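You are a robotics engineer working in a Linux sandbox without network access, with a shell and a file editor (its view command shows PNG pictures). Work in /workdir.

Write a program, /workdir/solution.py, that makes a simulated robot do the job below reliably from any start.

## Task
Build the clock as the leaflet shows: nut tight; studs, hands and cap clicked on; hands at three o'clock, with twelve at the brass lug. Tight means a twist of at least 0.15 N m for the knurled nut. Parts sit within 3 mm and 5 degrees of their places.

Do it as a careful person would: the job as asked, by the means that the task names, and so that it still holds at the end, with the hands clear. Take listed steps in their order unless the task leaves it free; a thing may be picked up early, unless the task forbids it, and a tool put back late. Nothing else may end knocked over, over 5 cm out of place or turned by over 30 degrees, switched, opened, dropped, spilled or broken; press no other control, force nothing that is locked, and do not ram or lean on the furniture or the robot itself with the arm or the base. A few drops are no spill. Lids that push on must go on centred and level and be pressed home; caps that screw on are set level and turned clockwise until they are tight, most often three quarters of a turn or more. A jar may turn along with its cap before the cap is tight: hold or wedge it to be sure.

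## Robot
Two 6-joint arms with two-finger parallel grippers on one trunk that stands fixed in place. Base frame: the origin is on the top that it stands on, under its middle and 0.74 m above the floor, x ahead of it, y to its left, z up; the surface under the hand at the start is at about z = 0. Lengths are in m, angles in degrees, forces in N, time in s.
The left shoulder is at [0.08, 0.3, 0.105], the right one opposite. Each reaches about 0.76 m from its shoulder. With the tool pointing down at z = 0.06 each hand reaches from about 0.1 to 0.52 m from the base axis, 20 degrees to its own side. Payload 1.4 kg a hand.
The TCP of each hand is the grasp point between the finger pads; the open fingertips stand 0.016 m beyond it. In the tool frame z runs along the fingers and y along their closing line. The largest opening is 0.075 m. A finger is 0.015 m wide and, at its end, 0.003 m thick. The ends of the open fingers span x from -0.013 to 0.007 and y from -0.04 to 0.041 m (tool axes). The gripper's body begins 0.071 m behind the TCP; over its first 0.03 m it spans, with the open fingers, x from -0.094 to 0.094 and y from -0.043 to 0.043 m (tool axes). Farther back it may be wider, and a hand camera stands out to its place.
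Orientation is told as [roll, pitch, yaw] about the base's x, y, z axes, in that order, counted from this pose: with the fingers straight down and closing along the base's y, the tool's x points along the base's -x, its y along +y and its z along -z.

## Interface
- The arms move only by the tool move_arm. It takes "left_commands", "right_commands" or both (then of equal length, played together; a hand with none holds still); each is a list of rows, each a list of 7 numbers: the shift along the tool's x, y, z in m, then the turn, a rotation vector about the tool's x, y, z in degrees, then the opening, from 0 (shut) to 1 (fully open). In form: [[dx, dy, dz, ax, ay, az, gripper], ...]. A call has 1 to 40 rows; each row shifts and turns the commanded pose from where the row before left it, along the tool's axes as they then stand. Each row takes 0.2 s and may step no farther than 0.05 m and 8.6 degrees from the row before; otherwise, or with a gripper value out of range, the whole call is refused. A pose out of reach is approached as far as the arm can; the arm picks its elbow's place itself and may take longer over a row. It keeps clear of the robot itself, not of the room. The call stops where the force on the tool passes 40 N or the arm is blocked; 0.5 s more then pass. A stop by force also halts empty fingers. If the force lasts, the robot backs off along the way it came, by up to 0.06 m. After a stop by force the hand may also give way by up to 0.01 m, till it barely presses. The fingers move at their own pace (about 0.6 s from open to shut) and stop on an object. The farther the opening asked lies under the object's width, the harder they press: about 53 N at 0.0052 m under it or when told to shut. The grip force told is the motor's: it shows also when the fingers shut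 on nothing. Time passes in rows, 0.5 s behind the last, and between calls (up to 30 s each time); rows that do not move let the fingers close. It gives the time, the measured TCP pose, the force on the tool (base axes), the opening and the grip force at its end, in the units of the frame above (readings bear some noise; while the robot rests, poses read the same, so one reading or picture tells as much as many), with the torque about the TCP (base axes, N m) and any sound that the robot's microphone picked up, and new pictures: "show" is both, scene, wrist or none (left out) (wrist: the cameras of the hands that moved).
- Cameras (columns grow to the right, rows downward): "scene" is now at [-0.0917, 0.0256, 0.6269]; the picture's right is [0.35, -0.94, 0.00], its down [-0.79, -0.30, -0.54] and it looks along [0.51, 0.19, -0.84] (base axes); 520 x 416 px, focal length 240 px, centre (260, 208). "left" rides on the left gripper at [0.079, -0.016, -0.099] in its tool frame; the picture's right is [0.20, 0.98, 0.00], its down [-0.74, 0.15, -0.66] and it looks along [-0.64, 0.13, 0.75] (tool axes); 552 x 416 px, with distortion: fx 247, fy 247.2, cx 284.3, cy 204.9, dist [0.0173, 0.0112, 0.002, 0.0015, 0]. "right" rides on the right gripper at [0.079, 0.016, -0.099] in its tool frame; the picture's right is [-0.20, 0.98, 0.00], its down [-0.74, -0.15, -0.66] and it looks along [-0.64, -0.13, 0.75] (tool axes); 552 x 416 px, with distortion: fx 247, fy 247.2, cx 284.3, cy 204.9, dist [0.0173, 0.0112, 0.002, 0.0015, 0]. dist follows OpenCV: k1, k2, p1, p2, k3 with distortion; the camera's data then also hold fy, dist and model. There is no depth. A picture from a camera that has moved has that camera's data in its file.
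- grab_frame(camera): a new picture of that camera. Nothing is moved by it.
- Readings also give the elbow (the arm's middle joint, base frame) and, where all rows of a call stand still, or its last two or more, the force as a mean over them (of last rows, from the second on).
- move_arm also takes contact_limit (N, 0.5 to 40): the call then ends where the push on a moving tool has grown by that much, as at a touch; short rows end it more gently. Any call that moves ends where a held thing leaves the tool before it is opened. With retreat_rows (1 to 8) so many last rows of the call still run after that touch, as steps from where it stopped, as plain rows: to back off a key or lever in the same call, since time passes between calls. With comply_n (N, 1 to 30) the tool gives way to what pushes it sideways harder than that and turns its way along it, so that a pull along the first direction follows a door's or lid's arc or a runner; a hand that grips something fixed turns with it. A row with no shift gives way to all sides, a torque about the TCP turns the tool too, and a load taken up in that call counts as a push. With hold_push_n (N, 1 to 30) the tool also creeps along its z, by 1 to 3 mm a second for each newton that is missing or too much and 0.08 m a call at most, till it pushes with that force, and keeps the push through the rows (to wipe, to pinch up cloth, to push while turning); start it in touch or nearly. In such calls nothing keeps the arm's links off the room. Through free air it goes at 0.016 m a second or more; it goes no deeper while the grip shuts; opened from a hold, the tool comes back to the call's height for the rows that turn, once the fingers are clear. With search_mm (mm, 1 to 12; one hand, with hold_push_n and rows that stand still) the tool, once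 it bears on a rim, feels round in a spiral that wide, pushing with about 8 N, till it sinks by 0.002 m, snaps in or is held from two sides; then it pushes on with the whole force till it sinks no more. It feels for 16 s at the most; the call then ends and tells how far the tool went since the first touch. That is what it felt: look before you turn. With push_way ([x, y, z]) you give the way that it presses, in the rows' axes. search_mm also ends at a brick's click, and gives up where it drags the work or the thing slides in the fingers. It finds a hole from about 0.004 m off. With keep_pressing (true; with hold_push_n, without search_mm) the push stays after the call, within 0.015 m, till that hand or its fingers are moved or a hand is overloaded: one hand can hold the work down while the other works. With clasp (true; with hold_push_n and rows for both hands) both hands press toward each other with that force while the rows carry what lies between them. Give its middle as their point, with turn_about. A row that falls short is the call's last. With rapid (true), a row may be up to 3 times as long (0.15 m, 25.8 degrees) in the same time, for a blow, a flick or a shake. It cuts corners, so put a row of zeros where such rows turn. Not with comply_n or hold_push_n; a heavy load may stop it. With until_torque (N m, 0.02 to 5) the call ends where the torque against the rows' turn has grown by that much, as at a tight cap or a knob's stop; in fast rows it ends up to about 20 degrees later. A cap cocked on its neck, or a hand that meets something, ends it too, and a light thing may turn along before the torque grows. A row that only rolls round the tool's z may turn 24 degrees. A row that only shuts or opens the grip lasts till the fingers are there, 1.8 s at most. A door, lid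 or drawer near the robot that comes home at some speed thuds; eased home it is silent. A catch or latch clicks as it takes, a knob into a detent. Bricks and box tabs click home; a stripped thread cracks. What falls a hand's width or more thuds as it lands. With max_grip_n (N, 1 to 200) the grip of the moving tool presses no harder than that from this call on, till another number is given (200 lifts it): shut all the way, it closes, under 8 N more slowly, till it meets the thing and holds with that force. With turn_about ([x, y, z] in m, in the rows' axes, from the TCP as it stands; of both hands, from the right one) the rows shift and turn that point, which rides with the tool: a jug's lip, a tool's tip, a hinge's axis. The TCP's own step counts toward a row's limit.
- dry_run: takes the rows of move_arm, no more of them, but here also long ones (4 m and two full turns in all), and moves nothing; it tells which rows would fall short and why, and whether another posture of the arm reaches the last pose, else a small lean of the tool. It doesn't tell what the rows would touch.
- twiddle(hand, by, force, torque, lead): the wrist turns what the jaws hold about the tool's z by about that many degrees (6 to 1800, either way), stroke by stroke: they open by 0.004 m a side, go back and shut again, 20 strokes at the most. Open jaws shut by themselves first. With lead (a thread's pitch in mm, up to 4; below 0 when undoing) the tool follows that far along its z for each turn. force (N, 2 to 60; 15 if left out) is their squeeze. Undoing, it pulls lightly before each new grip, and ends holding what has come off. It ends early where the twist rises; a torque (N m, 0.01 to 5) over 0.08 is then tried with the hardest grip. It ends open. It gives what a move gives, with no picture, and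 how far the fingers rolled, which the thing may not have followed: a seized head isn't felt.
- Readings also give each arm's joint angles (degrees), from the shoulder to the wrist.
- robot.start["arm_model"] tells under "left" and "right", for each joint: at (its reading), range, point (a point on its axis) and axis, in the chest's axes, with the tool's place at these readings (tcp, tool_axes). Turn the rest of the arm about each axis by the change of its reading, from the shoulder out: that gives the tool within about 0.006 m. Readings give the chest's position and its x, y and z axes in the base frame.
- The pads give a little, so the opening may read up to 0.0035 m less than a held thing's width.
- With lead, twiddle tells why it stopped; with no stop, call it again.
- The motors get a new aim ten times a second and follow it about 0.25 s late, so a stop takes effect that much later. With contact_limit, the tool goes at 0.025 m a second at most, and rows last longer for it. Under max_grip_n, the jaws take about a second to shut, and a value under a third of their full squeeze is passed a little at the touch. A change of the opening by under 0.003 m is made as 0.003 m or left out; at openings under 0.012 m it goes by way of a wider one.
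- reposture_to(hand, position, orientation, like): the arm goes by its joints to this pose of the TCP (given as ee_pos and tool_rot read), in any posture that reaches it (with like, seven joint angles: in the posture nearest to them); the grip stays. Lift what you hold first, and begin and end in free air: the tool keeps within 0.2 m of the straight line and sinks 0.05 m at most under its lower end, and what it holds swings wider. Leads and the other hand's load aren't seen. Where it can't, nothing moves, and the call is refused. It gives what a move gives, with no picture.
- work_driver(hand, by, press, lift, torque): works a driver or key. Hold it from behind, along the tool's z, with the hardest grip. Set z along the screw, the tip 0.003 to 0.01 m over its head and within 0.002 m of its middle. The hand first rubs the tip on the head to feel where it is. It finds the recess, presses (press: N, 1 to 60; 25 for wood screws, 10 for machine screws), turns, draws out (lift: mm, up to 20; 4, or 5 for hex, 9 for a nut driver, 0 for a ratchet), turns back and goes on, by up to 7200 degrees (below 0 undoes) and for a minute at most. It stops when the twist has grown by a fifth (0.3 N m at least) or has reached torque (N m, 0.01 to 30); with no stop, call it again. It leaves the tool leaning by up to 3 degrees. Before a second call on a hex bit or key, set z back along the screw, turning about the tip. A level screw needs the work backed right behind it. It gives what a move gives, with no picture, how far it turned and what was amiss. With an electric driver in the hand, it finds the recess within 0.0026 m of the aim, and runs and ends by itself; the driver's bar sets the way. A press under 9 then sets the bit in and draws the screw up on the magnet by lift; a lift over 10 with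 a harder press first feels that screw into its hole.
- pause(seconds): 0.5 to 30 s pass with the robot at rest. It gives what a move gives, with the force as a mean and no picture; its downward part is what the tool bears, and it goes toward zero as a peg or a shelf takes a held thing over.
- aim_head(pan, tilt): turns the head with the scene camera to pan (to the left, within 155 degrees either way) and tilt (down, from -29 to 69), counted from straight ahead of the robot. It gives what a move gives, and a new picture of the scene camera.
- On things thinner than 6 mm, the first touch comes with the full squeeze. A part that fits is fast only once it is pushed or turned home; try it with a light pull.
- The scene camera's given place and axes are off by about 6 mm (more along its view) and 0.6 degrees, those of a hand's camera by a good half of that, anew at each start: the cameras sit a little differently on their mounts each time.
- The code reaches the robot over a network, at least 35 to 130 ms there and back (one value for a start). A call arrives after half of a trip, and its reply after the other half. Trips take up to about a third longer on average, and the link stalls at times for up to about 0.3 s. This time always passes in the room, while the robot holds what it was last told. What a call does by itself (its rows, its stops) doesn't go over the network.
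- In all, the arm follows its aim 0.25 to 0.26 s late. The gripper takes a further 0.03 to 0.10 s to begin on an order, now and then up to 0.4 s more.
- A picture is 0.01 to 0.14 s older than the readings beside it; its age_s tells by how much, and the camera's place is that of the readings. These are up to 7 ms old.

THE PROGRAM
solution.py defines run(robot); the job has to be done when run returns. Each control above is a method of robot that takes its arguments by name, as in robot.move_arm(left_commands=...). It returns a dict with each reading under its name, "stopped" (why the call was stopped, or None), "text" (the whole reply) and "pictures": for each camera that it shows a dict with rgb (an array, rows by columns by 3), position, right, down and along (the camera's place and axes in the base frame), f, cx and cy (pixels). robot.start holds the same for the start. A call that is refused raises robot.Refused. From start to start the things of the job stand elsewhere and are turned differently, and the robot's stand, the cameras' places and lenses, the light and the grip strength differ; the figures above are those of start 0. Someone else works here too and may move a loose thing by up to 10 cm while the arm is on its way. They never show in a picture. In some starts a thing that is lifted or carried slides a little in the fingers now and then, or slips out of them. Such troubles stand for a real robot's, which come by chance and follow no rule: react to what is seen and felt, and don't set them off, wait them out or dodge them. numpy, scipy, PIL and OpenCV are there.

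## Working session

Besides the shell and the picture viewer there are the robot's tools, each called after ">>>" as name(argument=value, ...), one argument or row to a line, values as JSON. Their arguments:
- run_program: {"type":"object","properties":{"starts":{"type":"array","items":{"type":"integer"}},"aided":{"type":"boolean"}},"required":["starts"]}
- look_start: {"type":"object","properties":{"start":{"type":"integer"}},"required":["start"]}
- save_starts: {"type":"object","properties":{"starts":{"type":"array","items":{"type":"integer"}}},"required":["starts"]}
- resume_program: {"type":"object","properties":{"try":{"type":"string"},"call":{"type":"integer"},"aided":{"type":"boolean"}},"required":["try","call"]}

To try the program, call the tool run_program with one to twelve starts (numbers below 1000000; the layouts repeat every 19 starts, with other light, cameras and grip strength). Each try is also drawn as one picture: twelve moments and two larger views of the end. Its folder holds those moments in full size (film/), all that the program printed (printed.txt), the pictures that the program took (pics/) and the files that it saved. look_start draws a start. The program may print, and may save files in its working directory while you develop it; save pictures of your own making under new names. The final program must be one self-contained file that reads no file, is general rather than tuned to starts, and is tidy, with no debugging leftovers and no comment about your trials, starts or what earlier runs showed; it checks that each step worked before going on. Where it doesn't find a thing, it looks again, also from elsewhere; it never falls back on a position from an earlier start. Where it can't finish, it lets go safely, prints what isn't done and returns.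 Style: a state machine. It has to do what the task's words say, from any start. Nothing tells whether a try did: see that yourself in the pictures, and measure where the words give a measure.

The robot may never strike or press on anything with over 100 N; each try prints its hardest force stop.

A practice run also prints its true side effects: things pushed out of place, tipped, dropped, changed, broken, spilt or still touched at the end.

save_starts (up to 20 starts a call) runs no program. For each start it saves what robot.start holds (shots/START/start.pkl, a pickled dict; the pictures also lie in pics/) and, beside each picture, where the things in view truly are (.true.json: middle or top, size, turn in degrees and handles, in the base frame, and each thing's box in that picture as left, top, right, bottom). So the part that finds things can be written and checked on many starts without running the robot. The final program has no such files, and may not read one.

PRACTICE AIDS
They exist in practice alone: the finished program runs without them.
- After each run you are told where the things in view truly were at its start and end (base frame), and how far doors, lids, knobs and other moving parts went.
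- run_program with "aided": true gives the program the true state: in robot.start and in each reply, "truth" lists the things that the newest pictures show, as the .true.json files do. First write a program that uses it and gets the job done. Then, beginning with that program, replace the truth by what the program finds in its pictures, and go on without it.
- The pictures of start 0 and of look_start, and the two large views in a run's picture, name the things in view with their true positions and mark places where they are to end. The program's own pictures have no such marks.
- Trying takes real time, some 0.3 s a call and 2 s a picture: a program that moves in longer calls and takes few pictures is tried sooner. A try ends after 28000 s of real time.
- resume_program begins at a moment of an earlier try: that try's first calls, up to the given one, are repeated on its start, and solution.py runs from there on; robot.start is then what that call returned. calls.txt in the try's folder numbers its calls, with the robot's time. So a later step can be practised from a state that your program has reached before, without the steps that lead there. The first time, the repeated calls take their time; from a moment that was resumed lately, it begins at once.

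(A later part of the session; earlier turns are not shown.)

```bash
cd /workdir && cat src/d_arm.py src/e_bench.py
```

```text
# ---------------------------------------------------------------- the arms and their calibration

POSE_UNITS = np.array([MM, MM, MM, DEG, DEG, DEG])
FULL_OPENING = 0.075
ROLLS = np.array(sorted(range(-105, 106, 15), key=abs)) * DEG


class Setback(Exception):
    """A step has not worked out; the message tells what was seen or felt."""


def upright(tip, yaw, lean=0.0):
    """The tool pose with the fingertips at tip, the camera looking along yaw, the fingers leaning that way."""
    return frame(tip) @ turn(z=yaw) @ turn(y=-lean) @ frame(axes=TOOL_DOWN) @ shift(z=-FINGERTIP * MM)


def sideways(tip, yaw, dip, side):
    """The tool pose with one finger above the other, pointing along yaw and down by dip."""
    return upright(tip, yaw, np.pi / 2 - dip) @ turn(z=side * np.pi / 2)


def rim_pinch(face, yaw, dip, side):
    """The tool pose with the fingers above and below the rim of the face, pointing at its middle."""
    return sideways(face[:3, 3] + 0.002 * UP - 0.067 * level(yaw), yaw, dip, side)


def tip_of(tool):
    return carry(tool, (0, 0, FINGERTIP * MM))


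class Arm:
    """One arm. Poses are true poses: `errors` holds what is known of how its readings are off
    (six joint offsets, a shift of the whole arm, and the shift and turn of its camera's mount)."""

    ERROR_SPREAD = np.r_[np.array([0.6, 0.7, 0.7, 3, 3, 3]) * DEG, [4 * MM] * 6, [0.4 * DEG] * 3]
    STIFFNESS = np.array([80, 80, 80, 10, 10, 10])
    WRIST = np.array([-44, 0, -166]) * MM
    HULL = np.array([(-12, 0, -25, 24), (-25, 0, -55, 34), (-30, 0, -85, 40), (-60, 0, -85, 40), (-44, 0, -130, 38),
                     (-44, 0, -170, 45), (30, 0, -110, 25), (80, 0, -105, 30)]) * MM

    def __init__(self, robot, side):
        self.robot, self.side, self.reply = robot, side, robot.start
        model, chest = robot.start['arm_model'][side], np.array(robot.start['chest position'])
        self.real = [i for i, axis in enumerate(model['axis']) if norm(axis) > 0.5]
        self.first = np.radians(model['at'])[self.real]
        self.limits = np.radians(model['range'])[self.real]
        self.pivots = np.array(model['point'])[self.real] + chest
        self.axes = np.array([np.array(model['axis'][i]) / norm(model['axis'][i]) for i in self.real])
        self.first_tool = frame(np.array(model['tcp']) + chest, square_up(model['tool_axes']))
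        self.mount = inverse(self.read_tool()) @ Picture(robot.start['pictures'][side]).pose
        self.errors = np.zeros(15)
        self.aim = self.read_tool()
        self.trim = np.zeros(6)
        self.grip = 1.0
        self.load = (0.0, np.zeros(3))
        self.heard = ''
        self.joints = self.first
        self._note(robot.start)

    # -- kinematics

    def _links(self, joints):
        axes, place = np.eye(3), np.zeros(3)
        pivots, directions = np.empty((6, 3)), np.empty((6, 3))
        for i in range(6):
            pivots[i], directions[i] = axes @ self.pivots[i] + place, axes @ self.axes[i]
            axes = axes @ rotation(self.axes[i] * (joints[i] - self.first[i]))
            place = pivots[i] - axes @ self.pivots[i]
        return frame(place, axes) @ self.first_tool, pivots, directions

    def chain(self, joints):
        """The tool pose at these joint angles, and the Jacobian."""
        tool, pivots, directions = self._links(joints)
        return tool, np.vstack([np.cross(directions, tool[:3, 3] - pivots).T, directions.T])

    def hull(self, joints):
        """Balls (x, y, z, radius) that fill the hand, then the forearm, then the upper arm."""
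        tool, pivots, _ = self._links(joints)
        links = np.vstack([np.linspace(pivots[3], pivots[2], 6), np.linspace(pivots[2], pivots[1], 6)])
        return np.vstack([np.c_[carry(tool, self.HULL[:, :3]), self.HULL[:, 3]], np.c_[links, [0.045] * 12]])

    def unchain(self, tool, joints):
        """Joint angles near the given ones that give this tool pose, or None."""
        for _ in range(25):
            now, jacobian = self.chain(joints)
            miss = np.r_[tool[:3, 3] - now[:3, 3], rotation_vector(tool @ now.T)]
            if np.abs(miss).max() < 2e-5:
                return joints
            step = jacobian.T @ np.linalg.solve(jacobian @ jacobian.T + 1e-6 * np.eye(6), miss)
            joints = joints + step * min(1, 0.4 / np.abs(step).max())
        return None

    def _offsets(self, joints, errors):
        """Joint offsets, with the wrist's sag under the gripper's weight, and the arm's shift."""
        tool, jacobian = self.chain(joints)
        lever = -(jacobian[2] + np.cross(jacobian[3:].T, tool[:3, :3] @ (-0.044, 0, -0.1))[:, 2])
        sag = np.array([0, 0, 0, 0.1, 0.05, 0]) * lever
        drift = self.chain(self.first + errors[:6])[0][:3, 3] - self.first_tool[:3, 3]
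        return errors[:6] + sag, errors[6:9] - drift

    def tool_at(self, joints, errors=None):
        offsets, moved = self._offsets(joints, self.errors if errors is None else errors)
        return frame(moved) @ self.chain(joints + offsets)[0]

    def camera_at(self, joints, errors):
        return self.tool_at(joints, errors) @ nudge(np.eye(4), errors[9:]) @ self.mount

    def solve(self, tool, seed=None):
        """The joint readings at which the tool truly has this pose, or None."""
        joints = self.joints if seed is None else seed
        for _ in range(2):
            offsets, moved = self._offsets(joints, self.errors)
            joints = self.unchain(frame(-moved) @ tool, joints + offsets)
            if joints is None:
                return None
            joints = joints - offsets
        return joints

    def margin(self, joints):
        """How far the joints are from their nearest limit."""
        if joints is None:
            return -np.pi
        return float(np.minimum(joints - self.limits[:, 0], self.limits[:, 1] - joints).min())

    def bearing(self, point):
        return float(np.arctan2(point[1] - self.pivots[0, 1], point[0] - self.pivots[0, 0]))

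    def posture(self, tool):
        """The joint readings for a pose, with the elbow up."""
        bearing = self.bearing(carry(tool, self.WRIST))
        local = rotation((0, 0, -bearing)) @ tool[:3, :3]
        pitch, swerve = np.arctan2(local[0, 2], local[2, 2]) % (2 * np.pi), np.arcsin(np.clip(local[1, 2], -1, 1))
        roll = heading(rotation((swerve, 0, 0)) @ rotation((0, -pitch, 0)) @ local)
        seed = np.array([bearing, 0.5, 1.6, pitch - 2.1, np.pi / 2 - swerve, roll])
        if abs(roll) > self.limits[5, 1] + 5 * DEG:
            return None
        return self.solve(tool, seed)

    def drawn_in(self, joints):
        """The posture with the same hand, lifted and close to the shoulder."""
        inward = joints.copy()
        inward[1:4] = 7 * DEG, 93 * DEG, joints[1:4].sum() - 100 * DEG
        return np.clip(inward, self.limits[:, 0] + 4 * DEG, self.limits[:, 1] - 4 * DEG)

    # -- readings

    def read_tool(self):
        angles = Rotation.from_euler('xyz', self.reply[self.side + '_tool_rot'], degrees=True)
        return frame(self.reply[self.side + '_ee_pos'], angles.as_matrix() @ TOOL_DOWN)

    def _note(self, reply):
        self.reply = reply
        self.heard += str(reply.get('heard') or '')
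        rough = np.radians(reply[self.side + '_joint angles'])[self.real]
        exact = self.unchain(self.read_tool(), rough)
        self.joints = rough if exact is None else exact

    @property
    def tool(self):
        return self.tool_at(self.joints)

    @property
    def opening(self):
        return self.reply[self.side + '_opening']

    def look(self):
        reply = self.robot.grab_frame(camera=self.side)
        picture = Picture(reply['pictures'][self.side])
        picture.joints, picture.pose = self.joints, self.camera_at(self.joints, self.errors)
        picture.cover = [carry(self.tool, piece) for piece in gripper_shape(self.opening)]
        return picture

    # -- moving

    def _send(self, aims, rest=1, **options):
        """Send the arm through these poses of its readings. False where a torque asked for has ended it."""
        rows, last = [], self.aim
        for aim in aims:
            step = difference(last, aim)
            pieces = int(max(norm(step[:3]) / 0.045, norm(step[3:]) / (8.4 * DEG))) + 1
            rows += [nudge(last, step * piece / pieces) for piece in range(1, pieces + 1)]
            last = aim
        rows += [last] * rest
        for first in range(0, len(rows), 40):
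            commands = []
            for row in rows[first:first + 40]:
                step = difference(self.aim, row)
                commands.append([*map(float, step[:3]), *map(float, np.degrees(step[3:])), self.grip])
                self.aim = row
            self._note(self.robot.move_arm(**{self.side + '_commands': commands}, **options))
            stopped = self.reply['stopped'] or ('out of reach' if 'out of reach' in self.reply['text'] else None)
            if stopped:
                self.aim = self.read_tool()
                if 'torque grew' in stopped:
                    return False
                raise Setback('the %s hand did not get there (%s)' % (self.side, stopped))
        return True

    def _aim_for(self, joints, push=0.0):
        """What to command so that the soft joints come to these readings, bearing the load and pressing down."""
        tool, jacobian = self.chain(joints)
        wrench = sum(force * np.r_[UP, np.cross(tool[:3, :3] @ point, UP)]
                     for force, point in (self.load, (-push, (0, 0, FINGERTIP * MM))))
        return self.chain(joints + self.trim + jacobian.T @ wrench / self.STIFFNESS)[0]

    def glide(self, *tools, pace=0.02, push=0.0, **options):
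        """Go straight from pose to pose, pace at most in a row; with push, pressing down by that force."""
        joints, aims = self.joints, [self.aim]
        for tool in tools:
            joints = self.solve(tool, joints)
            if self.margin(joints) < 0:
                raise Setback('the %s hand cannot reach the place' % self.side)
            start, step = aims[-1], difference(aims[-1], self._aim_for(joints, push))
            count = int(max(norm(step[:3]) / pace, norm(step[3:]) / (8.3 * DEG))) + 1
            aims += [nudge(start, step * i / count) for i in range(1, count + 1)]
        return self._send(aims[1:], **options)

    def swing(self, *postures):
        """Go from posture to posture by way of the joints, and no lower than the straight lines between them."""
        aims, self.trim = [], np.zeros(6)
        for start, end in zip((self.joints, *postures), postures):
            ends = self.chain(start)[0], self.chain(end)[0]
            count = int(max(norm(difference(*ends)[:3]) / 0.022, np.abs(end - start).max() / (5.5 * DEG))) + 2
            for share in np.arange(1, count + 1) / count:
                share = share - 0.6 * np.sin(2 * np.pi * share) / (2 * np.pi)
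                between = start + (end - start) * share
                tool = self.chain(between)[0]
                dip = ends[0][2, 3] * (1 - share) + ends[1][2, 3] * share - tool[2, 3]
                raised = self.unchain(shift(z=max(0, dip)) @ tool, between)
                aims.append(self._aim_for(raised if self.margin(raised) > 2 * DEG else between))
        self._send(aims)

    def correct(self, tool, gain=0.5):
        """Allow from now on for how far the joints' friction has left the tool from this pose."""
        self.trim = np.clip(self.trim + gain * (self.solve(tool) - self.joints), -1.5 * DEG, 1.5 * DEG)

    def settle(self, tool, within=0.6 * MM):
        """Go to a pose close by, again and again until the fingertips are there."""
        for _ in range(6):
            self.glide(tool, pace=0.01, rest=0)
            miss = tip_of(self.tool) - tip_of(tool)
            log('   settle', (miss / MM).round(1))
            if max(norm(miss[:2]), 0.7 * abs(miss[2])) < within:
                return True
            self.correct(tool)
        return False

    def lower(self, tool, heights=(10, 4), within=0.6 * MM):
        """Come down to a pose in steps (mm above it), correcting on the way."""
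        for height in heights:
            stop = shift(z=height * MM) @ tool
            self.glide(stop, pace=0.01, rest=0)
            self.correct(stop)
        return self.settle(tool, within)

    def touch(self, tool, deepest):
        """Feel down from a pose in short steps; tells whether something bears the hand."""
        for depth in np.arange(0, deepest, 2.5 * MM):
            self.glide(shift(z=-depth) @ tool, pace=0.003, rest=0)
            lag = self.tool[2, 3] - tool[2, 3] + depth
            log('   touch', depth / MM, lag / MM, self.reply[self.side + '_force'])
            if lag > 2.5 * MM:
                return True
        return False

    def rise(self, height):
        """Lift the hand straight up by this much, or as far as the arm reaches."""
        for part in np.arange(height, 0, -0.004):
            tool = shift(z=part) @ self.tool
            if self.margin(self.solve(tool)) > 1.5 * DEG:
                return self.glide(tool, rest=0)
        return False

    def set_grip(self, width, wait=True):
        self.grip = float(np.clip(width / FULL_OPENING, 0, 1))
        if wait:
            self._send([], rest=3)

    def holds(self, width):
        return self.grip == 0 and -3.6 * MM < self.opening - width < 1.2 * MM


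class Calibration:
    """A Kalman filter over both arms' errors and the places of the things that stand still."""

    def __init__(self, arms):
        self.arms = {arm.side: (arm, slice(15 * i, 15 * i + 15)) for i, arm in enumerate(arms)}
        self.state = np.zeros(30)
        self.doubt = np.diag(np.tile(Arm.ERROR_SPREAD, 2) ** 2)
        self.marks = {}

    def add_mark(self, name, pose):
        """Start, or start again, to follow a thing that lies flat on the table."""
        if name not in self.marks:
            self.marks[name] = slice(len(self.state), len(self.state) + 3)
            self.state, self.doubt = np.pad(self.state, (0, 3)), np.pad(self.doubt, (0, 3))
        own = self.marks[name]
        self.state[own] = *pose[:2, 3], heading(pose)
        self.doubt[own], self.doubt[:, own] = 0, 0
        self.doubt[own, own] = np.diag([15 * MM, 15 * MM, 4 * DEG]) ** 2

    def loosen(self, name):
        """Allow for a thing having been nudged."""
        self.doubt[self.marks[name], self.marks[name]] += np.diag([2 * MM, 2 * MM, 1.5 * DEG]) ** 2

    def mark(self, name, state=None):
        x, y, yaw = (self.state if state is None else state)[self.marks[name]]
        return shift(x, y) @ turn(z=yaw)

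    def _update(self, misfit, noise):
        state = self.state
        for _ in range(2):
            now = misfit(state)
            rates = np.array([misfit(state + 1e-5 * unit) - now for unit in np.eye(len(state))]).T / 1e-5
            spread = rates @ self.doubt @ rates.T + noise
            gain = self.doubt @ rates.T @ np.linalg.inv(spread)
            surprise = now + rates @ (self.state - state)
            state = self.state - gain @ surprise
        if surprise @ np.linalg.solve(spread, surprise) > 60:
            return False
        self.state, self.doubt = state, self.doubt - gain @ spread @ gain.T
        for arm, own in self.arms.values():
            arm.errors = self.state[own].copy()
        return True

    def saw_mark(self, arm, name, picture, fit):
        own, seen = self.arms[arm.side][1], inverse(picture.pose) @ fit.pose
        noise = np.linalg.inv(fit.weight + np.eye(6)) + np.diag(([0.5, 0.5, 0.3, 0.15, 0.15, 0.2] * POSE_UNITS) ** 2)
        return self._update(lambda state: difference(self.mark(name, state),
                                                     arm.camera_at(picture.joints, state[own]) @ seen), noise)

    def saw_fingers(self, arm, picture, fit):
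        own, seen = self.arms[arm.side][1], inverse(picture.pose) @ fit.pose
        noise = 2 * np.linalg.inv(fit.weight[:3, :3] + np.eye(3)) + np.eye(3) * (0.15 * MM) ** 2
        return self._update(lambda state: (nudge(np.eye(4), state[own][9:]) @ arm.mount @ seen)[:3, 3], noise)


# ---------------------------------------------------------------- the work bench: keeping clear, and getting about

POSTS = {'case': [(0, 0, 73, RIM + 1), (95, 0, 30, 9)] + [(x, y, 5, PIN_TOP + 1) for x, y in PINS],
         'board': [(0, 0, 88, 8)] + [(x, y, 30, 8) for x in (-66, 66) for y in (-58, 58)]
         + [(*part.stock[:2, 3] / MM, 14, 26) for part in PARTS.values() if part.stock is not None]
         + [(x, y, 8, 22) for x, y in ((-50, 18), (-35, 18), (40, -21), (20, -21), (0, -21))],
         'face': [(0, 0, 86, 39)], 'puck': [(0, 0, 44, 31)], 'movement': [(-4, 0, 43, 17), (0, 0, 6, 54)], 'leaflet': []}
POSTS_ON_CASE = {'movement': (0, 0, 8, 65), 'face': (0, 0, 86, 45), 'hour hand': (0, -20, 24, 54),
                 'minute hand': (30, 0, 40, 60)}
LAYING_DIP, LAYING_HEIGHT = 9 * DEG, 49 * MM


class Bench:
    """Both arms, and the places of the things on the table."""

    def __init__(self, robot):
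        self.robot = robot
        self.left, self.right = Arm(robot, 'left'), Arm(robot, 'right')
        self.places = {}
        self.fitted = []

    @property
    def case(self):
        return self.places['case']

    def other(self, arm):
        return self.right if arm is self.left else self.left

    def place_of(self, name):
        return self.places[name] if name in self.places else self.places['board'] @ PARTS[name].stock

    def posts(self, without=()):
        """Upright cylinders (x, y, radius, top) round the things on the table."""
        found = []
        for name, pose in self.places.items():
            shapes = POSTS.get(name, [(0, 0, 16, 11)])
            if name == 'case':
                shapes = shapes + [POSTS_ON_CASE[part] for part in self.fitted if part in POSTS_ON_CASE]
            if name not in without:
                found += [(*carry(pose, (x * MM, y * MM, 0))[:2], radius * MM, top * MM)
                          for x, y, radius, top in shapes]
        return np.array(found).reshape(-1, 4)

    def headroom(self, arm, joints):
        """How far the hand and forearm keep from what is tall: the leaflet, the wall and the robot itself."""
        hull = arm.hull(joints)
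        hand, moving, upper = hull[:len(arm.HULL)], hull[:len(arm.HULL) + 4], hull[-5:]
        trunk = np.array([(0, 0, 0.05, 1)] + [(*each.pivots[0, :2], 0.065, 0.15) for each in (self.left, self.right)])
        gaps = [post_gaps(moving, trunk), ball_gaps(hand, upper), (moving[:, 1] - moving[:, 3] + 0.43).min()]
        if 'leaflet' in self.places:
            x, y, z = carry(inverse(self.places['leaflet']), moving[:, :3]).T
            spare = np.array([12] * 4 + [40] * 2 + [12] * 2 + [40] * 4) * MM
            gaps.append((np.maximum.reduce([0.34 * z - 0.94 * x, abs(y) - 0.21, z - 0.265]) - moving[:, 3] - spare).min())
        return min(gaps)

    def clearance(self, arm, joints, without=()):
        """The same, with the table and the things on it."""
        hand = arm.hull(joints)[:len(arm.HULL)]
        return min(self.headroom(arm, joints), post_gaps(hand, self.posts(without)), (hand[1:, 2] - hand[1:, 3]).min())

    def ease(self, arm, tools, without=()):
        """How much room the arm has at these poses, in mm from things or degrees from its joints' limits."""
        least = 15.0
        for tool in tools:
            joints = arm.posture(tool)
            if arm.margin(joints) < 3 * DEG:
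                return -1.0
            least = min(least, 2 * (arm.margin(joints) / DEG - 3), self.clearance(arm, joints, without) / MM - 2)
        return least

    def aloft(self, arm, tool, height=0.0):
        """A posture with the fingertips at least this high above their place in a pose, leaning out if it is far."""
        tip = tip_of(tool)
        for lean in np.arange(0, 51, 5) * DEG:
            leaning = turn(*(-lean * level(arm.bearing(tip) + np.pi / 2)))
            joints = arm.posture(frame((*tip[:2], max(height, tip[2]))) @ leaning @ frame(-tip) @ tool)
            if arm.margin(joints) > 2.5 * DEG:
                return joints
        return None

    def travel(self, arm, tool, hang=0.0):
        """Go to a pose: high enough over what lies on the way, and drawing the arm in to pass what is tall."""
        goal = self.aloft(arm, tool)
        if goal is None:
            raise Setback('the %s hand cannot reach the place' % arm.side)
        way = np.array([tip_of(arm.tool_at(joints)) for joints in np.linspace(arm.joints, goal, 14)])
        posts = self.posts()
        near = (np.linalg.norm(way[:, None, :2] - posts[:, :2], axis=2) < posts[:, 2] + 0.07).any(0)
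        height = posts[near, 3].max(initial=0.03) + hang + 0.016
        first, last = (joints if raised is None else raised for joints, raised in
                       ((arm.joints, self.aloft(arm, arm.tool, height)), (goal, self.aloft(arm, tool, height))))

        def room(via):
            stops = [first, *via, last]
            return min(0, *(self.headroom(arm, joints) for leg in zip(stops, stops[1:]) for joints in np.linspace(*leg, 12)))

        inward = [arm.drawn_in(first), arm.drawn_in(last)]
        via = max(([], inward[:1], inward[1:], inward), key=lambda via: round(room(via), 3))
        log('travel', arm.side, 'via', len(via), 'room', room(via) / MM, 'height', height / MM)
        stops = [first] * int(way[0, 2] < height - 0.004) + via + [last] * int(way[-1, 2] < height - 0.004)
        arm.swing(*stops, goal)

    def park(self, arm):
        yaw, reach = (70 * DEG, 0.25) if arm is self.left else (-5 * DEG, 0.22)
        goal = upright(arm.pivots[0] * [1, 1, 0] + reach * level(yaw) + 0.13 * UP, yaw)
        if norm(arm.tool[:3, 3] - goal[:3, 3]) > 0.03:
            self.travel(arm, goal)

    def viewpoint(self, arm, point, height, turned=0.0, back=0.0):
        """A pose to look at a point from, the camera turned about it from the arm's bearing; or None."""
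        for extra, short in product(np.array([0, 30, -30, 60, -60, 90, -90, 120, -120]) * DEG, (0, 0.04)):
            yaw = arm.bearing(point) + turned + extra
            tool = upright((*(point[:2] - (back + short) * level(yaw)[:2]), height), yaw)
            joints = self.aloft(arm, tool)
            if joints is not None and self.clearance(arm, joints) > 0.004:
                return tool
        return None

    def view(self, arm, tool):
        self.park(self.other(arm))
        arm.set_grip(FULL_OPENING, wait=False)
        self.travel(arm, tool)
        return arm.look()

    # -- planning

    def grasps(self, arm, name, place, lean=0.0):
        """Tool poses in the frame of a part by which the arm can take it from this place."""
        part = PARTS[name]
        for yaw in (0, np.pi) if name in HANDS else arm.bearing(place[:3, 3]) + ROLLS - heading(place):
            grasp = upright((0, 0, (21 if name == 'movement' else part.hold) * MM), yaw, lean)
            if self.can_take(arm, name, place @ grasp):
                yield grasp

    def can_take(self, arm, name, tool):
        return self.ease(arm, [tool, shift(z=0.03) @ tool], [name]) > 1

    def fitting_grasp(self, name, place):
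        """The grasp by which the left hand can take a part from this place to its seat, or None."""
        if name not in POINTED:
            return next(self.grasps(self.left, name, place), None)
        grasp = upright((-4 * MM * (name == 'movement'), 0, PARTS[name].hold * MM), 0)
        return grasp if self.can_take(self.left, name, place @ grasp) else None

    def free_spots(self, name):
        """Places on the table within reach of both hands, the freest first."""
        grid = np.array(list(product(np.arange(0.12, 0.45, 0.005), np.arange(-0.2, 0.2, 0.005), [0])))
        posts = self.posts([name])
        room = (np.linalg.norm(grid[:, None, :2] - posts[:, :2], axis=2) - posts[:, 2]).min(1)
        reach = np.maximum(*(np.linalg.norm((grid - arm.pivots[0])[:, :2], axis=1) - most
                             for arm, most in ((self.left, 0.41), (self.right, 0.44))))
        merit = np.minimum(room, 0.075) + 0.15 * np.minimum(np.linalg.norm(grid, axis=1), 0.25) - (reach > 0)
        for _ in range(4):
            spot = grid[merit.argmax()]
            merit[np.linalg.norm(grid - spot, axis=1) < 0.025] = -1
            yield spot

    def handover_place(self, arm, name, grasp):
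        """Where the arm can put a part down so that the left hand can take it on to its seat, or None."""
        posts = self.posts([name])
        outline = np.vstack([solid.corners for solid in PARTS[name].model])
        for spot in self.free_spots(name):
            for roll in ROLLS:
                place = frame(spot) @ turn(z=arm.bearing(spot) + roll - heading(grasp @ frame(axes=TOOL_DOWN)))
                if (post_gaps(np.c_[carry(place, outline), np.zeros(len(outline))], posts) > 0.012
                        and self.can_take(arm, name, place @ grasp) and self.fitting_grasp(name, place) is not None):
                    return place
        return None

    def plan_pick(self, name):
        """The arm and grasp to take a part with, and where to put it down if it cannot go straight to its seat."""
        place = self.place_of(name)
        grasp = self.fitting_grasp(name, place)
        if grasp is not None:
            return self.left, grasp, None
        for lean, arm in product(np.array([0, 10, -10, 20, -20, 28, 36, 45]) * DEG, (self.right, self.left)):
            for grasp in self.grasps(arm, name, place, lean):
                handover = self.handover_place(arm, name, grasp)
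                if handover is not None:
                    return arm, grasp, handover
        raise Setback('the %s lies out of reach' % name)

    def plan_face(self):
        """How to carry the face by its rim: the arm, its side, its yaw and dip there, and its yaw at the case."""
        face, plans = self.places['face'], []
        turned = wrap(heading(self.case) - heading(face), np.pi / 2)
        yaws = np.arange(-120, 141, 4) * DEG
        for arm, side in product((self.right, self.left), (1, -1)):
            layings = {}
            for laid in yaws + turned:
                tool = rim_pinch(self.case @ shift(z=LAYING_HEIGHT + 0.012), laid, LAYING_DIP, side)
                layings[laid] = self.ease(arm, [tool, tool @ shift(z=-0.03), shift(z=0.045) @ tool], ['case', 'face'])
            for yaw, dip in product(yaws, np.array([14, 19, 24, 28]) * DEG):
                twists = {laid: abs(laid - yaw - turned) / DEG for laid, room in layings.items() if room > 0}
                if min(twists.values(), default=180) < 40:
                    pinch = rim_pinch(face, yaw, dip, side)
                    ease = self.ease(arm, [pinch, pinch @ shift(z=-0.035), shift(z=0.07) @ pinch], ['face', 'puck'])
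                    plans += [(dip / DEG - min(ease, layings[laid]) + twist + 25 * (twist > 1), (arm, side, yaw, dip, laid))
                              for laid, twist in twists.items() if ease > 0 and twist < 40]
        log('face plans', [(round(c), p[0].side, p[1], *np.degrees(p[2:]).round().astype(int).tolist()) for c, p in sorted(plans, key=lambda plan: plan[0])[:4]])
        if not plans:
            raise Setback('no hand can carry the face to the case')
        return min(plans, key=lambda plan: plan[0])[1]

    def watching(self, arm, point):
        """A pose from which the arm can watch the other one work at a point."""
        busy = self.other(arm).hull(self.other(arm).joints)
        for back, turned in product((0.04, 0.07, 0.1), ROLLS[:7]):
            yaw = arm.bearing(point) + turned
            tool = upright(point - back * level(yaw) + 0.145 * UP, yaw)
            joints = self.aloft(arm, tool)
            if joints is not None and self.clearance(arm, joints) > 0.004 and ball_gaps(arm.hull(joints), busy) > 0.025:
                return tool
        raise Setback('the %s hand has no room to watch' % arm.side)
```

```bash
cd /workdir && cat src/f_rig.py
```

```text
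# ---------------------------------------------------------------- the bench as the cameras see it

UNSURE = np.array([10, 10, 6, 2, 2, 3]) * POSE_UNITS
KNOWN = np.array([5, 5, 3, 0.8, 0.8, 2]) * POSE_UNITS
LYING = np.array([8, 8, 0.3, 0.1, 0.1, 6]) * POSE_UNITS
SLIPPED = np.array([4, 0.7, 4, 0.5, 6, 1.5]) * POSE_UNITS
SHIFTED = np.array([1, 1, 0.01, 0.01, 0.01, 0.01]) * POSE_UNITS
STOCKED_BOARD = BOARD + [solid for name in HANDS for solid in placed(PARTS[name].model, PARTS[name].stock)]


def fit_face(picture, guess, spread, reach, span=8):
    """The face: first its disc, then the turn at which its four holes show."""
    disc = fit_model(picture, FACE[:1] + FACE[5:], guess, spread, reach)
    holes = recognise(picture, untraced(FACE[:1]) + FACE[1:5], turnings(disc.pose, 2, span), SHIFTED, 2)
    fit = fit_model(picture, FACE, frame(disc.pose[:3, 3], holes.pose[:3, :3]), spread)
    log('face', disc.quality, holes.quality, fit.quality, pp(fit.pose), near('face', fit.pose))
    return fit._replace(quality=min(fit.quality, 2 * holes.quality))


def fit_before(picture, model, guess, spread, reach, scenery):
    """Fit a model that stands out against other solids, which are given in the base frame."""
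    return fit_model(picture, untraced(placed(scenery, inverse(guess))) + model, guess, spread, reach)


class Rig(Bench):
    """Finds things, and learns from them how the arms' readings are off."""

    def __init__(self, robot):
        super().__init__(robot)
        self.calibration = Calibration([self.left, self.right])

    def scan(self, pan):
        """Likely places of the large things, by the head camera."""
        for arm in (self.left, self.right):
            self.park(arm)
        picture = Picture(self.robot.aim_head(pan=pan, tilt=58)['pictures']['scene'])
        for arm in (self.left, self.right):
            picture.cover += [ball[:3] + ball[3] * block(-1, 1, -1, 1, -1, 1) / MM for ball in arm.hull(arm.joints)]
            picture.cover.append(arm.pivots[0] * [1, 1, 0] + block(-60, 55, -110, 110, 0, 30))
        found = {name: find_outline(picture, *how) for name, how in OUTLINES.items()}
        log('scan', {name: [(round(score, 2), *(pose[:2, 3] / MM).round().tolist()) for score, pose in some[:2]] for name, some in found.items()})
        return {name: [pose for score, pose in some if score > 0.2] for name, some in found.items()}

    def see_fingers(self, arm, picture):
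        cover, picture.cover = picture.cover, picture.cover[:-2]
        fit = fit_model(picture, fingertips(arm.opening), arm.tool, [4, 4, 4, 0.05, 0.05, 0.05] * POSE_UNITS, reach=16)
        picture.cover = cover
        log('fingers', arm.side, fit.quality, difference(arm.tool, fit.pose)[:3] / MM)
        return fit.quality > 0.75 and self.calibration.saw_fingers(arm, picture, fit)

    def see_mark(self, arm, picture, name, fit):
        """Take in a fit of the case or the board."""
        log('mark', arm.side, name, fit.quality, difference(self.places[name], fit.pose) / POSE_UNITS)
        if fit.quality < 0.55:
            return False
        if name not in self.calibration.marks:
            self.calibration.add_mark(name, fit.pose)
        taken = self.calibration.saw_mark(arm, name, picture, fit)
        self.places.update({mark: self.calibration.mark(mark) for mark in self.calibration.marks})
        log('   taken', taken, pp(self.places[name]), near(name, self.places[name]))
        return taken

    def study(self, arm, name, views):
        """Look at the case or the board from several sides; tells in how many views it was seen."""
        seen = 0
        for turned, height, back in views:
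            tool = self.viewpoint(arm, self.places[name][:3, 3], height, turned * DEG, back)
            if tool is None:
                continue
            picture = self.view(arm, tool)
            guess, model = self.places[name], CASE if name == 'case' else BOARD
            if name not in self.calibration.marks:
                guesses = turnings(guess, 5) if name == 'case' else [each for quarter in turnings(guess, 90)
                                                                     for each in turnings(quarter, 3, 6)]
                guess = recognise(picture, CASE if name == 'case' else STOCKED_BOARD, guesses, UNSURE, 45).pose
            seen += self.see_mark(arm, picture, name, fit_model(picture, model, guess, UNSURE, 12 if seen else 30))
        return seen

    def scenery(self):
        """What may lie behind a part in a picture, in the base frame."""
        return placed(BOARD, self.places['board']) + placed(clock(self.fitted), self.case)

    def see_board(self, picture):
        """The board's pose by this picture, or None."""
        fit = fit_model(picture, BOARD, self.places['board'], KNOWN, 15)
        log('board', fit.quality, fit.count, difference(self.places['board'], fit.pose) / POSE_UNITS)
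        return fit.pose if fit.quality > 0.5 else None

    def see_part(self, picture, name, guess, reach):
        """Where a part lies that is expected at a pose, or None."""
        fit = fit_before(picture, PARTS[name].model, guess, LYING, reach, self.scenery())
        log('see', name, fit.quality, fit.count, difference(guess, fit.pose) / POSE_UNITS, near(name, fit.pose))
        if fit.quality < 0.55 or fit.count < 8:
            return None
        turned = heading(fit.pose) - heading(guess) if name in POINTED else 0.0
        return frame((*fit.pose[:2, 3], guess[2, 3])) @ turn(z=turned) @ frame(axes=guess[:3, :3])

    def look_at(self, point, height):
        """A picture of a place by the nearer hand that can show it, or None."""
        for arm in sorted((self.left, self.right), key=lambda arm: norm(point - arm.pivots[0]) + 0.1 * (arm is self.right)):
            tool = self.viewpoint(arm, point, height, back=0.01)
            if tool is not None:
                return self.view(arm, tool)
        return None

    def see_clock(self, picture, hidden=()):
        """The case's pose by a picture of it and all that is on it, partly behind solids given in the base frame."""
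        model = clock(self.fitted) + untraced(placed(hidden, inverse(self.case)))
        fit = fit_model(picture, model, self.case, KNOWN, 10)
        log('clock', fit.quality, difference(self.case, fit.pose) / POSE_UNITS, near('case', fit.pose))
        if fit.quality < 0.5:
            raise Setback('the clock is not to be seen where it stood')
        return fit

    def follow_case(self, picture, fit):
        self.calibration.loosen('case')
        self.see_mark(self.left, picture, 'case', fit)

    def seat_by_picture(self, picture, name, case, hidden):
        """A part's seat in the case's frame, moved to where the spindle or the pin shows."""
        seat = PARTS[name].seat
        if name == 'movement':
            return seat
        model = [solid._replace(traced=solid.traced and np.abs(solid.corners - seat[:3, 3])[:, :2].max() < 0.013
                                and solid.paint != 'hole') for solid in clock(self.fitted)]
        fit = fit_model(picture, model + untraced(placed(hidden, inverse(case))), case, SHIFTED)
        log('seat', fit.quality, fit.count, difference(case, fit.pose)[:2] / MM)
        return inverse(case) @ fit.pose @ seat if fit.quality > 0.5 else seat
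```

```bash
cd /workdir && cat src/g_job.py
```

```text
# ---------------------------------------------------------------- the job

class State(Enum):
    SURVEY = auto()
    CALIBRATE = auto()
    CHOOSE = auto()
    FIND = auto()
    PICK = auto()
    HAND_OVER = auto()
    SET_ON = auto()
    LET_GO = auto()
    TIGHTEN = auto()
    SNAP = auto()
    PRESS = auto()
    LIFT_FACE = auto()
    LAY_FACE = auto()
    TURN_FACE = auto()
    INSPECT = auto()
    RECOVER = auto()
    FINISH = auto()
    END = auto()


def spiral(pitch, count):
    """Evenly spread places round a middle, the nearest first."""
    index = np.arange(count)
    return pitch * 0.55 * np.sqrt(index)[:, None] * np.c_[np.cos(2.4 * index), np.sin(2.4 * index)]


class Job:
    """The state machine. Each state is a method that returns the next state, or raises a Setback."""

    def __init__(self, robot):
        self.robot, self.rig = robot, Rig(robot)
        self.name = None
        self.arm = self.rig.left
        self.held = None
        self.target = None
        self.likely = {}
        self.setbacks = []

    @property
    def part(self):
        return PARTS[self.name]

    def run(self, state=State.SURVEY):
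        while state is not State.END:
            log_state(self, state)
            try:
                state = getattr(self, state.name.lower())()
            except (Setback, self.robot.Refused) as setback:
                log('SETBACK', self.name, setback)
                self.setbacks.append((self.name, str(setback)))
                state = State.END if state is State.FINISH else State.RECOVER

    # -- getting to know the bench

    def survey(self):
        for pan in (10, -15, 35):
            self.likely = self.rig.scan(pan)
            if all(self.likely[name] for name in ('case', 'board', 'face', 'movement')):
                self.rig.places.update({name: poses[0] for name, poses in self.likely.items() if poses})
                self.rig.places['puck'] = self.rig.places['face']
                return State.CALIBRATE
        raise Setback('the case, the board, the face and the movement are not all in sight')

    def calibrate(self):
        rig = self.rig
        views = [(0, 0.1, 0), (70, 0.08, 0.02), (-70, 0.08, 0.02), (0, 0.065, 0.02)]
        for arm, own, far in ((rig.right, 'board', 'case'), (rig.left, 'case', 'board')):
            if not rig.see_fingers(arm, arm.look()):
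                raise Setback('the %s camera does not show the fingers' % arm.side)
            if rig.study(arm, own, views) < 2:
                raise Setback('the %s is not to be made out' % own)
            rig.study(arm, far, [(0, 0.1, 0.02)])
        return State.CHOOSE

    def choose(self):
        self.name = next((name for name in PARTS if name not in self.rig.fitted), None)
        if self.name is None:
            return State.FINISH
        return State.FIND if self.part.stock is None else State.PICK

    def find(self):
        rig = self.rig
        for guess in self.likely[self.name]:
            picture = rig.look_at(guess[:3, 3], 0.09)
            if picture is None:
                continue
            if self.name == 'face':
                fit = fit_face(picture, frame(guess[:3, 3] + 0.03 * UP), LYING * 2, 45, 45)
            else:
                fit = recognise(picture, MOVEMENT, turnings(guess, 10), LYING * 2, 40)
            log('find', self.name, fit.quality, pp(fit.pose), near(self.name, fit.pose))
            if fit.quality > 0.6:
                rig.places[self.name] = levelled(fit.pose)
                return State.LIFT_FACE if self.name == 'face' else State.PICK
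        raise Setback('the %s is not to be found' % self.name)

    # -- taking parts to the case

    def pick(self):
        rig, name = self.rig, self.name
        arm, grasp, self.target = rig.plan_pick(name)
        by_spindle = name == 'movement' and self.target is not None
        width = (9.5 if by_spindle else self.part.width) * MM
        self.arm, expected, stocked = arm, rig.place_of(name), name not in rig.places

        def see(guess, reach):
            found = rig.see_part(picture, name, guess, reach)
            if found is None:
                raise Setback('the %s is not where it lay' % name)
            return found

        rig.park(rig.other(arm))
        arm.set_grip(width + 0.019, wait=False)
        rig.travel(arm, shift(z=0.05 if name == 'movement' else 0.035) @ expected @ grasp)
        picture = arm.look()
        board = rig.see_board(picture) if stocked else None
        place = see(expected if board is None else levelled(board @ self.part.stock), 12 if stocked else 35)
        if norm((place - expected)[:2, 3]) > 0.012 or rig.ease(arm, [place @ grasp], [name]) <= -1:
            rig.places[name] = place
            return State.PICK
        arm.glide(shift(z=0.012) @ place @ grasp, pace=0.01, rest=0)
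        arm.correct(shift(z=0.012) @ place @ grasp)
        if not stocked and not by_spindle and arm.touch(shift(z=0.002) @ place @ grasp, 0.015):
            picture = arm.look()
            place = see(shift(z=tip_of(arm.tool)[2] - place[2, 3]) @ place, 12)
        arm.lower(place @ grasp, (4,))
        arm.set_grip(0)
        log_arm(arm, 'grip')
        if not arm.holds(width):
            raise Setback('the fingers did not close on the %s' % name)
        picture = arm.look()
        self.held = inverse(arm.tool) @ see(place, 6)
        log('held', pp(self.held))
        rig.places.pop(name, None)
        arm.glide(shift(z=0.02) @ arm.tool, pace=0.008, rest=0)
        return State.SET_ON if self.target is None else State.HAND_OVER

    def hang(self):
        """How far the held part reaches below the fingertips."""
        return max(0.0, tip_of(self.arm.tool)[2] - (self.arm.tool @ self.held)[2, 3])

    def release(self, width, rise=0.035):
        self.arm.glide(self.arm.tool, rest=0)
        self.arm.set_grip(width)
        self.held = None
        self.arm.rise(rise)

    def hand_over(self):
        arm, tool = self.arm, self.target @ inverse(self.held)
        self.rig.travel(arm, shift(z=0.014) @ tool, self.hang())
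        arm.correct(shift(z=0.014) @ tool)
        arm.touch(shift(z=0.002) @ tool, 0.012)
        log_arm(arm, 'put')
        self.release(arm.opening + 0.018, 0.045)
        self.rig.places[self.name] = resting(self.name, self.target)
        return State.PICK

    def sight(self):
        """Look at the held part and the clock together: the picture, the part's pose, and the clock's fit."""
        picture = self.arm.look()
        case = self.rig.see_clock(picture, placed(self.part.model, self.arm.tool @ self.held))
        self.check_hold(picture, placed(clock(self.rig.fitted), case.pose))
        return picture, self.arm.tool @ self.held, case

    def check_hold(self, picture, scenery):
        """See whether the part has slid in the fingers, and if so, where to."""
        tool, model = self.arm.tool, placed(self.part.model, self.held)
        fits = [fit_before(picture, model, tool @ turn(y=pitch * DEG), SLIPPED, 12, scenery) for pitch in (0, -7, 7)]
        fit = max(fits, key=lambda each: each.quality + 0.05 * (each is fits[0]))
        corners = np.vstack([solid.corners for solid in model])
        moved = np.linalg.norm(picture.project(carry(fit.pose, corners)) - picture.project(carry(tool, corners)), axis=1)
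        log('in hand', fit.quality, fit.count, 'px', moved.mean(), difference(tool, fit.pose) / POSE_UNITS, near(self.name, fit.pose @ self.held))
        if fit.quality < 0.45:
            raise Setback('the %s is not to be seen in the fingers' % self.name)
        if moved.mean() > 1.3:
            self.held = inverse(tool) @ fit.pose @ self.held

    def above_seat(self, height, offset=(0, 0)):
        """The tool pose that holds the part this many mm above its seat."""
        return shift(*offset, height * MM) @ self.target @ inverse(self.held)

    def height(self):
        return ((self.arm.tool @ self.held)[2, 3] - self.target[2, 3]) / MM

    def aim_at(self, seat, share=1.0):
        """Move the target toward a seat as a picture has shown it."""
        turned = wrap(heading(seat) - heading(self.target)) if self.name in POINTED else 0.0
        self.target = frame(share * (seat - self.target)[:3, 3]) @ self.target @ turn(z=share * turned)

    def set_on(self):
        rig, arm, part = self.rig, self.arm, self.part
        self.target = rig.case @ part.seat
        if self.name not in POINTED:
            facing = heading(inverse(self.held) @ frame(axes=TOOL_DOWN))
            self.target = frame(self.target[:3, 3]) @ turn(z=arm.bearing(self.target[:3, 3]) - facing)
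        rig.travel(arm, self.above_seat(part.ledges[0] + 17), self.hang())
        picture, pose, case = self.sight()
        seat = rig.seat_by_picture(picture, self.name, case.pose, placed(part.model, pose))
        rig.follow_case(picture, case)
        self.aim_at(arm.camera_at(picture.joints, arm.errors) @ inverse(picture.pose) @ case.pose @ seat)
        if part.probe:
            self.probe(seat)
        aim = np.zeros(2)
        for ledge in part.ledges:
            aim = self.pass_ledge(ledge, seat, aim)
        return {'movement': State.LET_GO, 'washer': State.LET_GO, 'nut': State.TIGHTEN}.get(self.name, State.SNAP)

    def probe(self, seat):
        """Rest the part beside its way in. Its height is then known, so that a picture tells just where it is."""
        arm, ledge = self.arm, self.part.ledges[0]
        aside = self.part.probe * MM * arm.tool[:2, 1]
        arm.glide(self.above_seat(ledge + 7, aside), pace=0.005, rest=0)
        arm.correct(self.above_seat(ledge + 7, aside))
        if not arm.touch(self.above_seat(ledge - 1, aside), 0.008) or abs(self.height() - ledge) > 5:
            raise Setback('the %s does not come to rest where it should' % self.name)
        log('  probed', self.height() - ledge)
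        picture, pose, case = self.sight()
        self.aim_at(case.pose @ seat)
        ray = pose[:3, 3] - picture.pose[:3, 3]
        self.held = inverse(arm.tool) @ frame(ray * (ledge - self.height()) * MM / ray[2]) @ pose
        log('  held', pp(self.held), 'aside', aside / MM, 'at', ((arm.tool @ self.held) - self.target)[:2, 3] / MM)

    def pass_ledge(self, ledge, seat, aim):
        """Lower the part past a height at which it can catch. Where it does, lift it and aim better."""
        arm, through = self.arm, ledge - min(3.0, 0.35 * ledge)
        for dither in spiral(0.4 * MM, 30):
            if self.height() > ledge - 3:
                arm.glide(self.above_seat(ledge + 7, aim + dither), pace=0.01, rest=0)
            for depth in (5, 8):
                arm.glide(self.above_seat(ledge - depth, aim + dither), pace=0.003, rest=0)
                miss = (arm.tool @ self.held - self.target)[:2, 3]
                log('  peck', ledge, 'h', self.height() - ledge, 'miss', miss / MM, 'aim', aim / MM, arm.reply['left_force'])
                if self.height() < through:
                    return aim
                if self.height() > ledge - 0.8:
                    break
            seen = self.sight()[2].pose @ seat
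            log('  caught', (arm.tool @ self.held - seen)[:3, 3] / MM)
            seen[2, 3] = self.target[2, 3]
            self.aim_at(seen, 0.5)
            aim = np.clip(aim - 0.45 * (miss - dither), -5 * MM, 5 * MM)
        raise Setback('the %s does not go on' % self.name)

    # -- making parts fast

    def let_go(self):
        self.arm.glide(self.above_seat(-3), pace=0.003)
        log('  seated', self.height())
        self.release((self.part.width + 12) * MM)
        return State.INSPECT

    def tighten(self):
        arm, axis = self.arm, self.target[:3, 3] + 2.7 * MM * UP
        arm.glide(self.above_seat(3), pace=0.003)
        log('  nut at', self.height())
        self.held = None

        def tool(angle):
            return upright(axis, arm.bearing(axis) + angle * DEG)

        def twist():
            return arm.reply['left_ft_torque'][2]

        friction = [0.0]
        for _ in range(20):
            arm.glide(arm.tool, rest=0)
            arm.set_grip(0.036)
            now = wrap(heading(arm.tool @ frame(axes=TOOL_DOWN)) - arm.bearing(axis)) / DEG
            arm.glide(*map(tool, np.linspace(now, 100, 14)[1:]), rest=0)
            arm.settle(tool(100), MM)
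            arm.set_grip(0)
            log_arm(arm, 'nut grip')
            if not arm.holds(0.0235):
                raise Setback('the fingers did not close on the nut')
            if arm.glide(*map(tool, np.linspace(100, -95, 26)[1:]), push=2.5, until_torque=0.2):
                friction.append(twist())
                log_arm(arm, 'stroke')
                continue
            now = wrap(heading(arm.tool @ frame(axes=TOOL_DOWN)) - arm.bearing(axis)) / DEG
            for angle in np.arange(now - 2, max(now - 45, -112), -3):
                arm.glide(tool(angle))
                log_arm(arm, 'twist')
                if twist() - np.median(friction) > 0.27:
                    self.release(0.04)
                    return State.INSPECT
        raise Setback('the nut does not get tight')

    def push_home(self, tool, forces):
        """Press harder and harder until a click is heard."""
        self.arm.heard = ''
        for force in forces:
            self.arm.glide(tool, push=force, pace=0.005)
            log('  push', force, (tip_of(self.arm.tool) - tip_of(tool)) / MM, self.arm.reply['left_force'], self.arm.heard)
            if self.arm.heard:
                return True
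        return False

    def snap(self):
        offset = (self.arm.tool @ self.held - self.target)[:2, 3]
        clicked = self.push_home(self.above_seat(0, offset), (8, 13, 18, 22))
        self.release((self.part.width + 14) * MM, 0.02)
        return State.INSPECT if clicked else State.PRESS

    def press(self):
        arm = self.arm
        top = max(solid.corners[:, 2].max() for solid in self.part.model)
        tool = upright(self.target[:3, 3] + (top + MM) * UP, heading(arm.tool @ frame(axes=TOOL_DOWN)))
        arm.set_grip(0.0095 if self.name in HANDS else 0)
        arm.lower(shift(z=0.005) @ tool, (6,))
        clicked = self.push_home(tool, (10, 20, 26, 31, 35))
        arm.glide(shift(z=0.015) @ tool)
        if not clicked:
            raise Setback('the %s does not click on' % self.name)
        return State.INSPECT

    # -- the face

    def lift_face(self):
        rig = self.rig
        arm, side, yaw, dip, laid = rig.plan_face()
        self.arm, face = arm, rig.places['face']
        rig.park(rig.other(arm))
        arm.set_grip(0.032, wait=False)
        rig.travel(arm, shift(z=0.08) @ rim_pinch(face, yaw, dip, side) @ shift(z=-0.035), 0.03)
        fit = fit_model(arm.look(), FACE, face, UNSURE, 25)
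        log('face by holder', fit.quality, fit.count, difference(face, fit.pose) / POSE_UNITS)
        if fit.quality < 0.5:
            raise Setback('the face is not where it lay')
        pinch = rim_pinch(fit.pose, yaw, dip, side)
        arm.glide(pinch @ shift(z=-0.035), rest=0)
        arm.correct(pinch @ shift(z=-0.035))
        arm.glide(pinch, pace=0.008)
        log('at rim', difference(pinch, arm.tool) / POSE_UNITS)
        arm.glide(shift(z=0.01) @ pinch, rest=0)
        arm.set_grip(0, wait=False)
        arm.glide(frame(0.008 * level(yaw) + 0.085 * UP) @ pinch, pace=0.008)
        log_arm(arm, 'lifted')
        if not arm.holds(0.008):
            raise Setback('the fingers did not close on the face')
        self.held = inverse(sideways((0, 0, 0), yaw, 0, side)) @ frame(0.066 * level(yaw) - 0.004 * UP, face[:3, :3])
        self.target = laid
        arm.load = (1.4, self.held[:3, 3])
        del rig.places['face']
        return State.LAY_FACE

    def lay_face(self):
        rig, arm, laid = self.rig, self.arm, self.target
        watcher, middle = rig.other(arm), rig.case[:3, 3]
        side = np.sign(arm.tool[2, 1])
        square = heading(sideways((0, 0, 0), laid, 0, side) @ self.held)

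        def tool(height):
            return (frame(middle + height * UP) @ turn(*(LAYING_DIP * level(laid + np.pi / 2))) @ turn(z=square)
                    @ inverse(self.held))

        rig.travel(arm, tool(0.09), 0.04)
        watcher.set_grip(FULL_OPENING, wait=False)
        rig.travel(watcher, rig.watching(watcher, middle), 0.075)
        spread, reach = UNSURE, 30
        for height in (0.072, 0.066, 0.06, 0.056, LAYING_HEIGHT):
            fit = fit_face(watcher.look(), arm.tool @ self.held, spread, reach)
            log('face held', difference(arm.tool @ self.held, fit.pose) / POSE_UNITS, pp(inverse(rig.case) @ fit.pose))
            if fit.quality < 0.5:
                raise Setback('the face is not to be seen in the fingers')
            self.held, spread, reach = inverse(arm.tool) @ fit.pose, [2, 2, 1, 1, 1, 2] * POSE_UNITS, 6
            twist = wrap(heading(rig.case) - heading(fit.pose), np.pi / 2)
            square = heading(fit.pose) + twist * (abs(twist) < 7 * DEG)
            if height > LAYING_HEIGHT:
                arm.lower(tool(height), (10, 4) if height > 0.07 else (0,))
        arm.glide(tool(LAYING_HEIGHT), pace=0.003)
        log('laid', pp(inverse(rig.case) @ arm.tool @ self.held))
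        arm.load, self.held = (0.0, np.zeros(3)), None
        arm.set_grip(0.03)
        arm.glide(arm.tool @ shift(z=-0.035), pace=0.005)
        arm.glide(shift(z=0.06) @ arm.tool, rest=0)
        rig.park(arm)
        return State.TURN_FACE

    def turn_face(self):
        rig = self.rig
        picture = rig.look_at(rig.case[:3, 3], 0.1)
        fit = fit_face(picture, rig.case @ shift(z=0.033), UNSURE, 20, 45)
        lying = inverse(rig.case) @ fit.pose
        log('face lies', pp(lying))
        if fit.quality < 0.5 or lying[2, 3] > (RIM + 4) * MM:
            raise Setback('the face has not gone down over the pins')
        rig.fitted.append('face')
        return State.CHOOSE

    # -- checking

    def inspect(self):
        rig, arm = self.rig, self.arm
        arm.set_grip(0.05, wait=False)
        arm.glide(shift(z=max(0, 0.09 - tip_of(arm.tool)[2])) @ arm.tool)
        picture = arm.look()
        case = rig.see_clock(picture, placed(self.part.model, rig.case @ self.part.seat)).pose
        seat = case @ self.part.seat
        fit = fit_before(picture, self.part.model, seat, LYING, 8, placed(clock(rig.fitted), case))
        off = difference(seat, fit.pose)
        log('inspect', self.name, fit.quality, off / POSE_UNITS, near(self.name, fit.pose))
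        if fit.quality < 0.45 or norm(off[:2]) > 2.5 * MM or (self.name in POINTED and abs(off[5]) > 4 * DEG):
            raise Setback('the %s does not sit at its place' % self.name)
        rig.fitted.append(self.name)
        return State.CHOOSE

    def recover(self):
        return State.END

    def finish(self):
        for arm in (self.rig.left, self.rig.right):
            self.rig.park(arm)
        return State.END


def run(robot):
    Job(robot).run()
```

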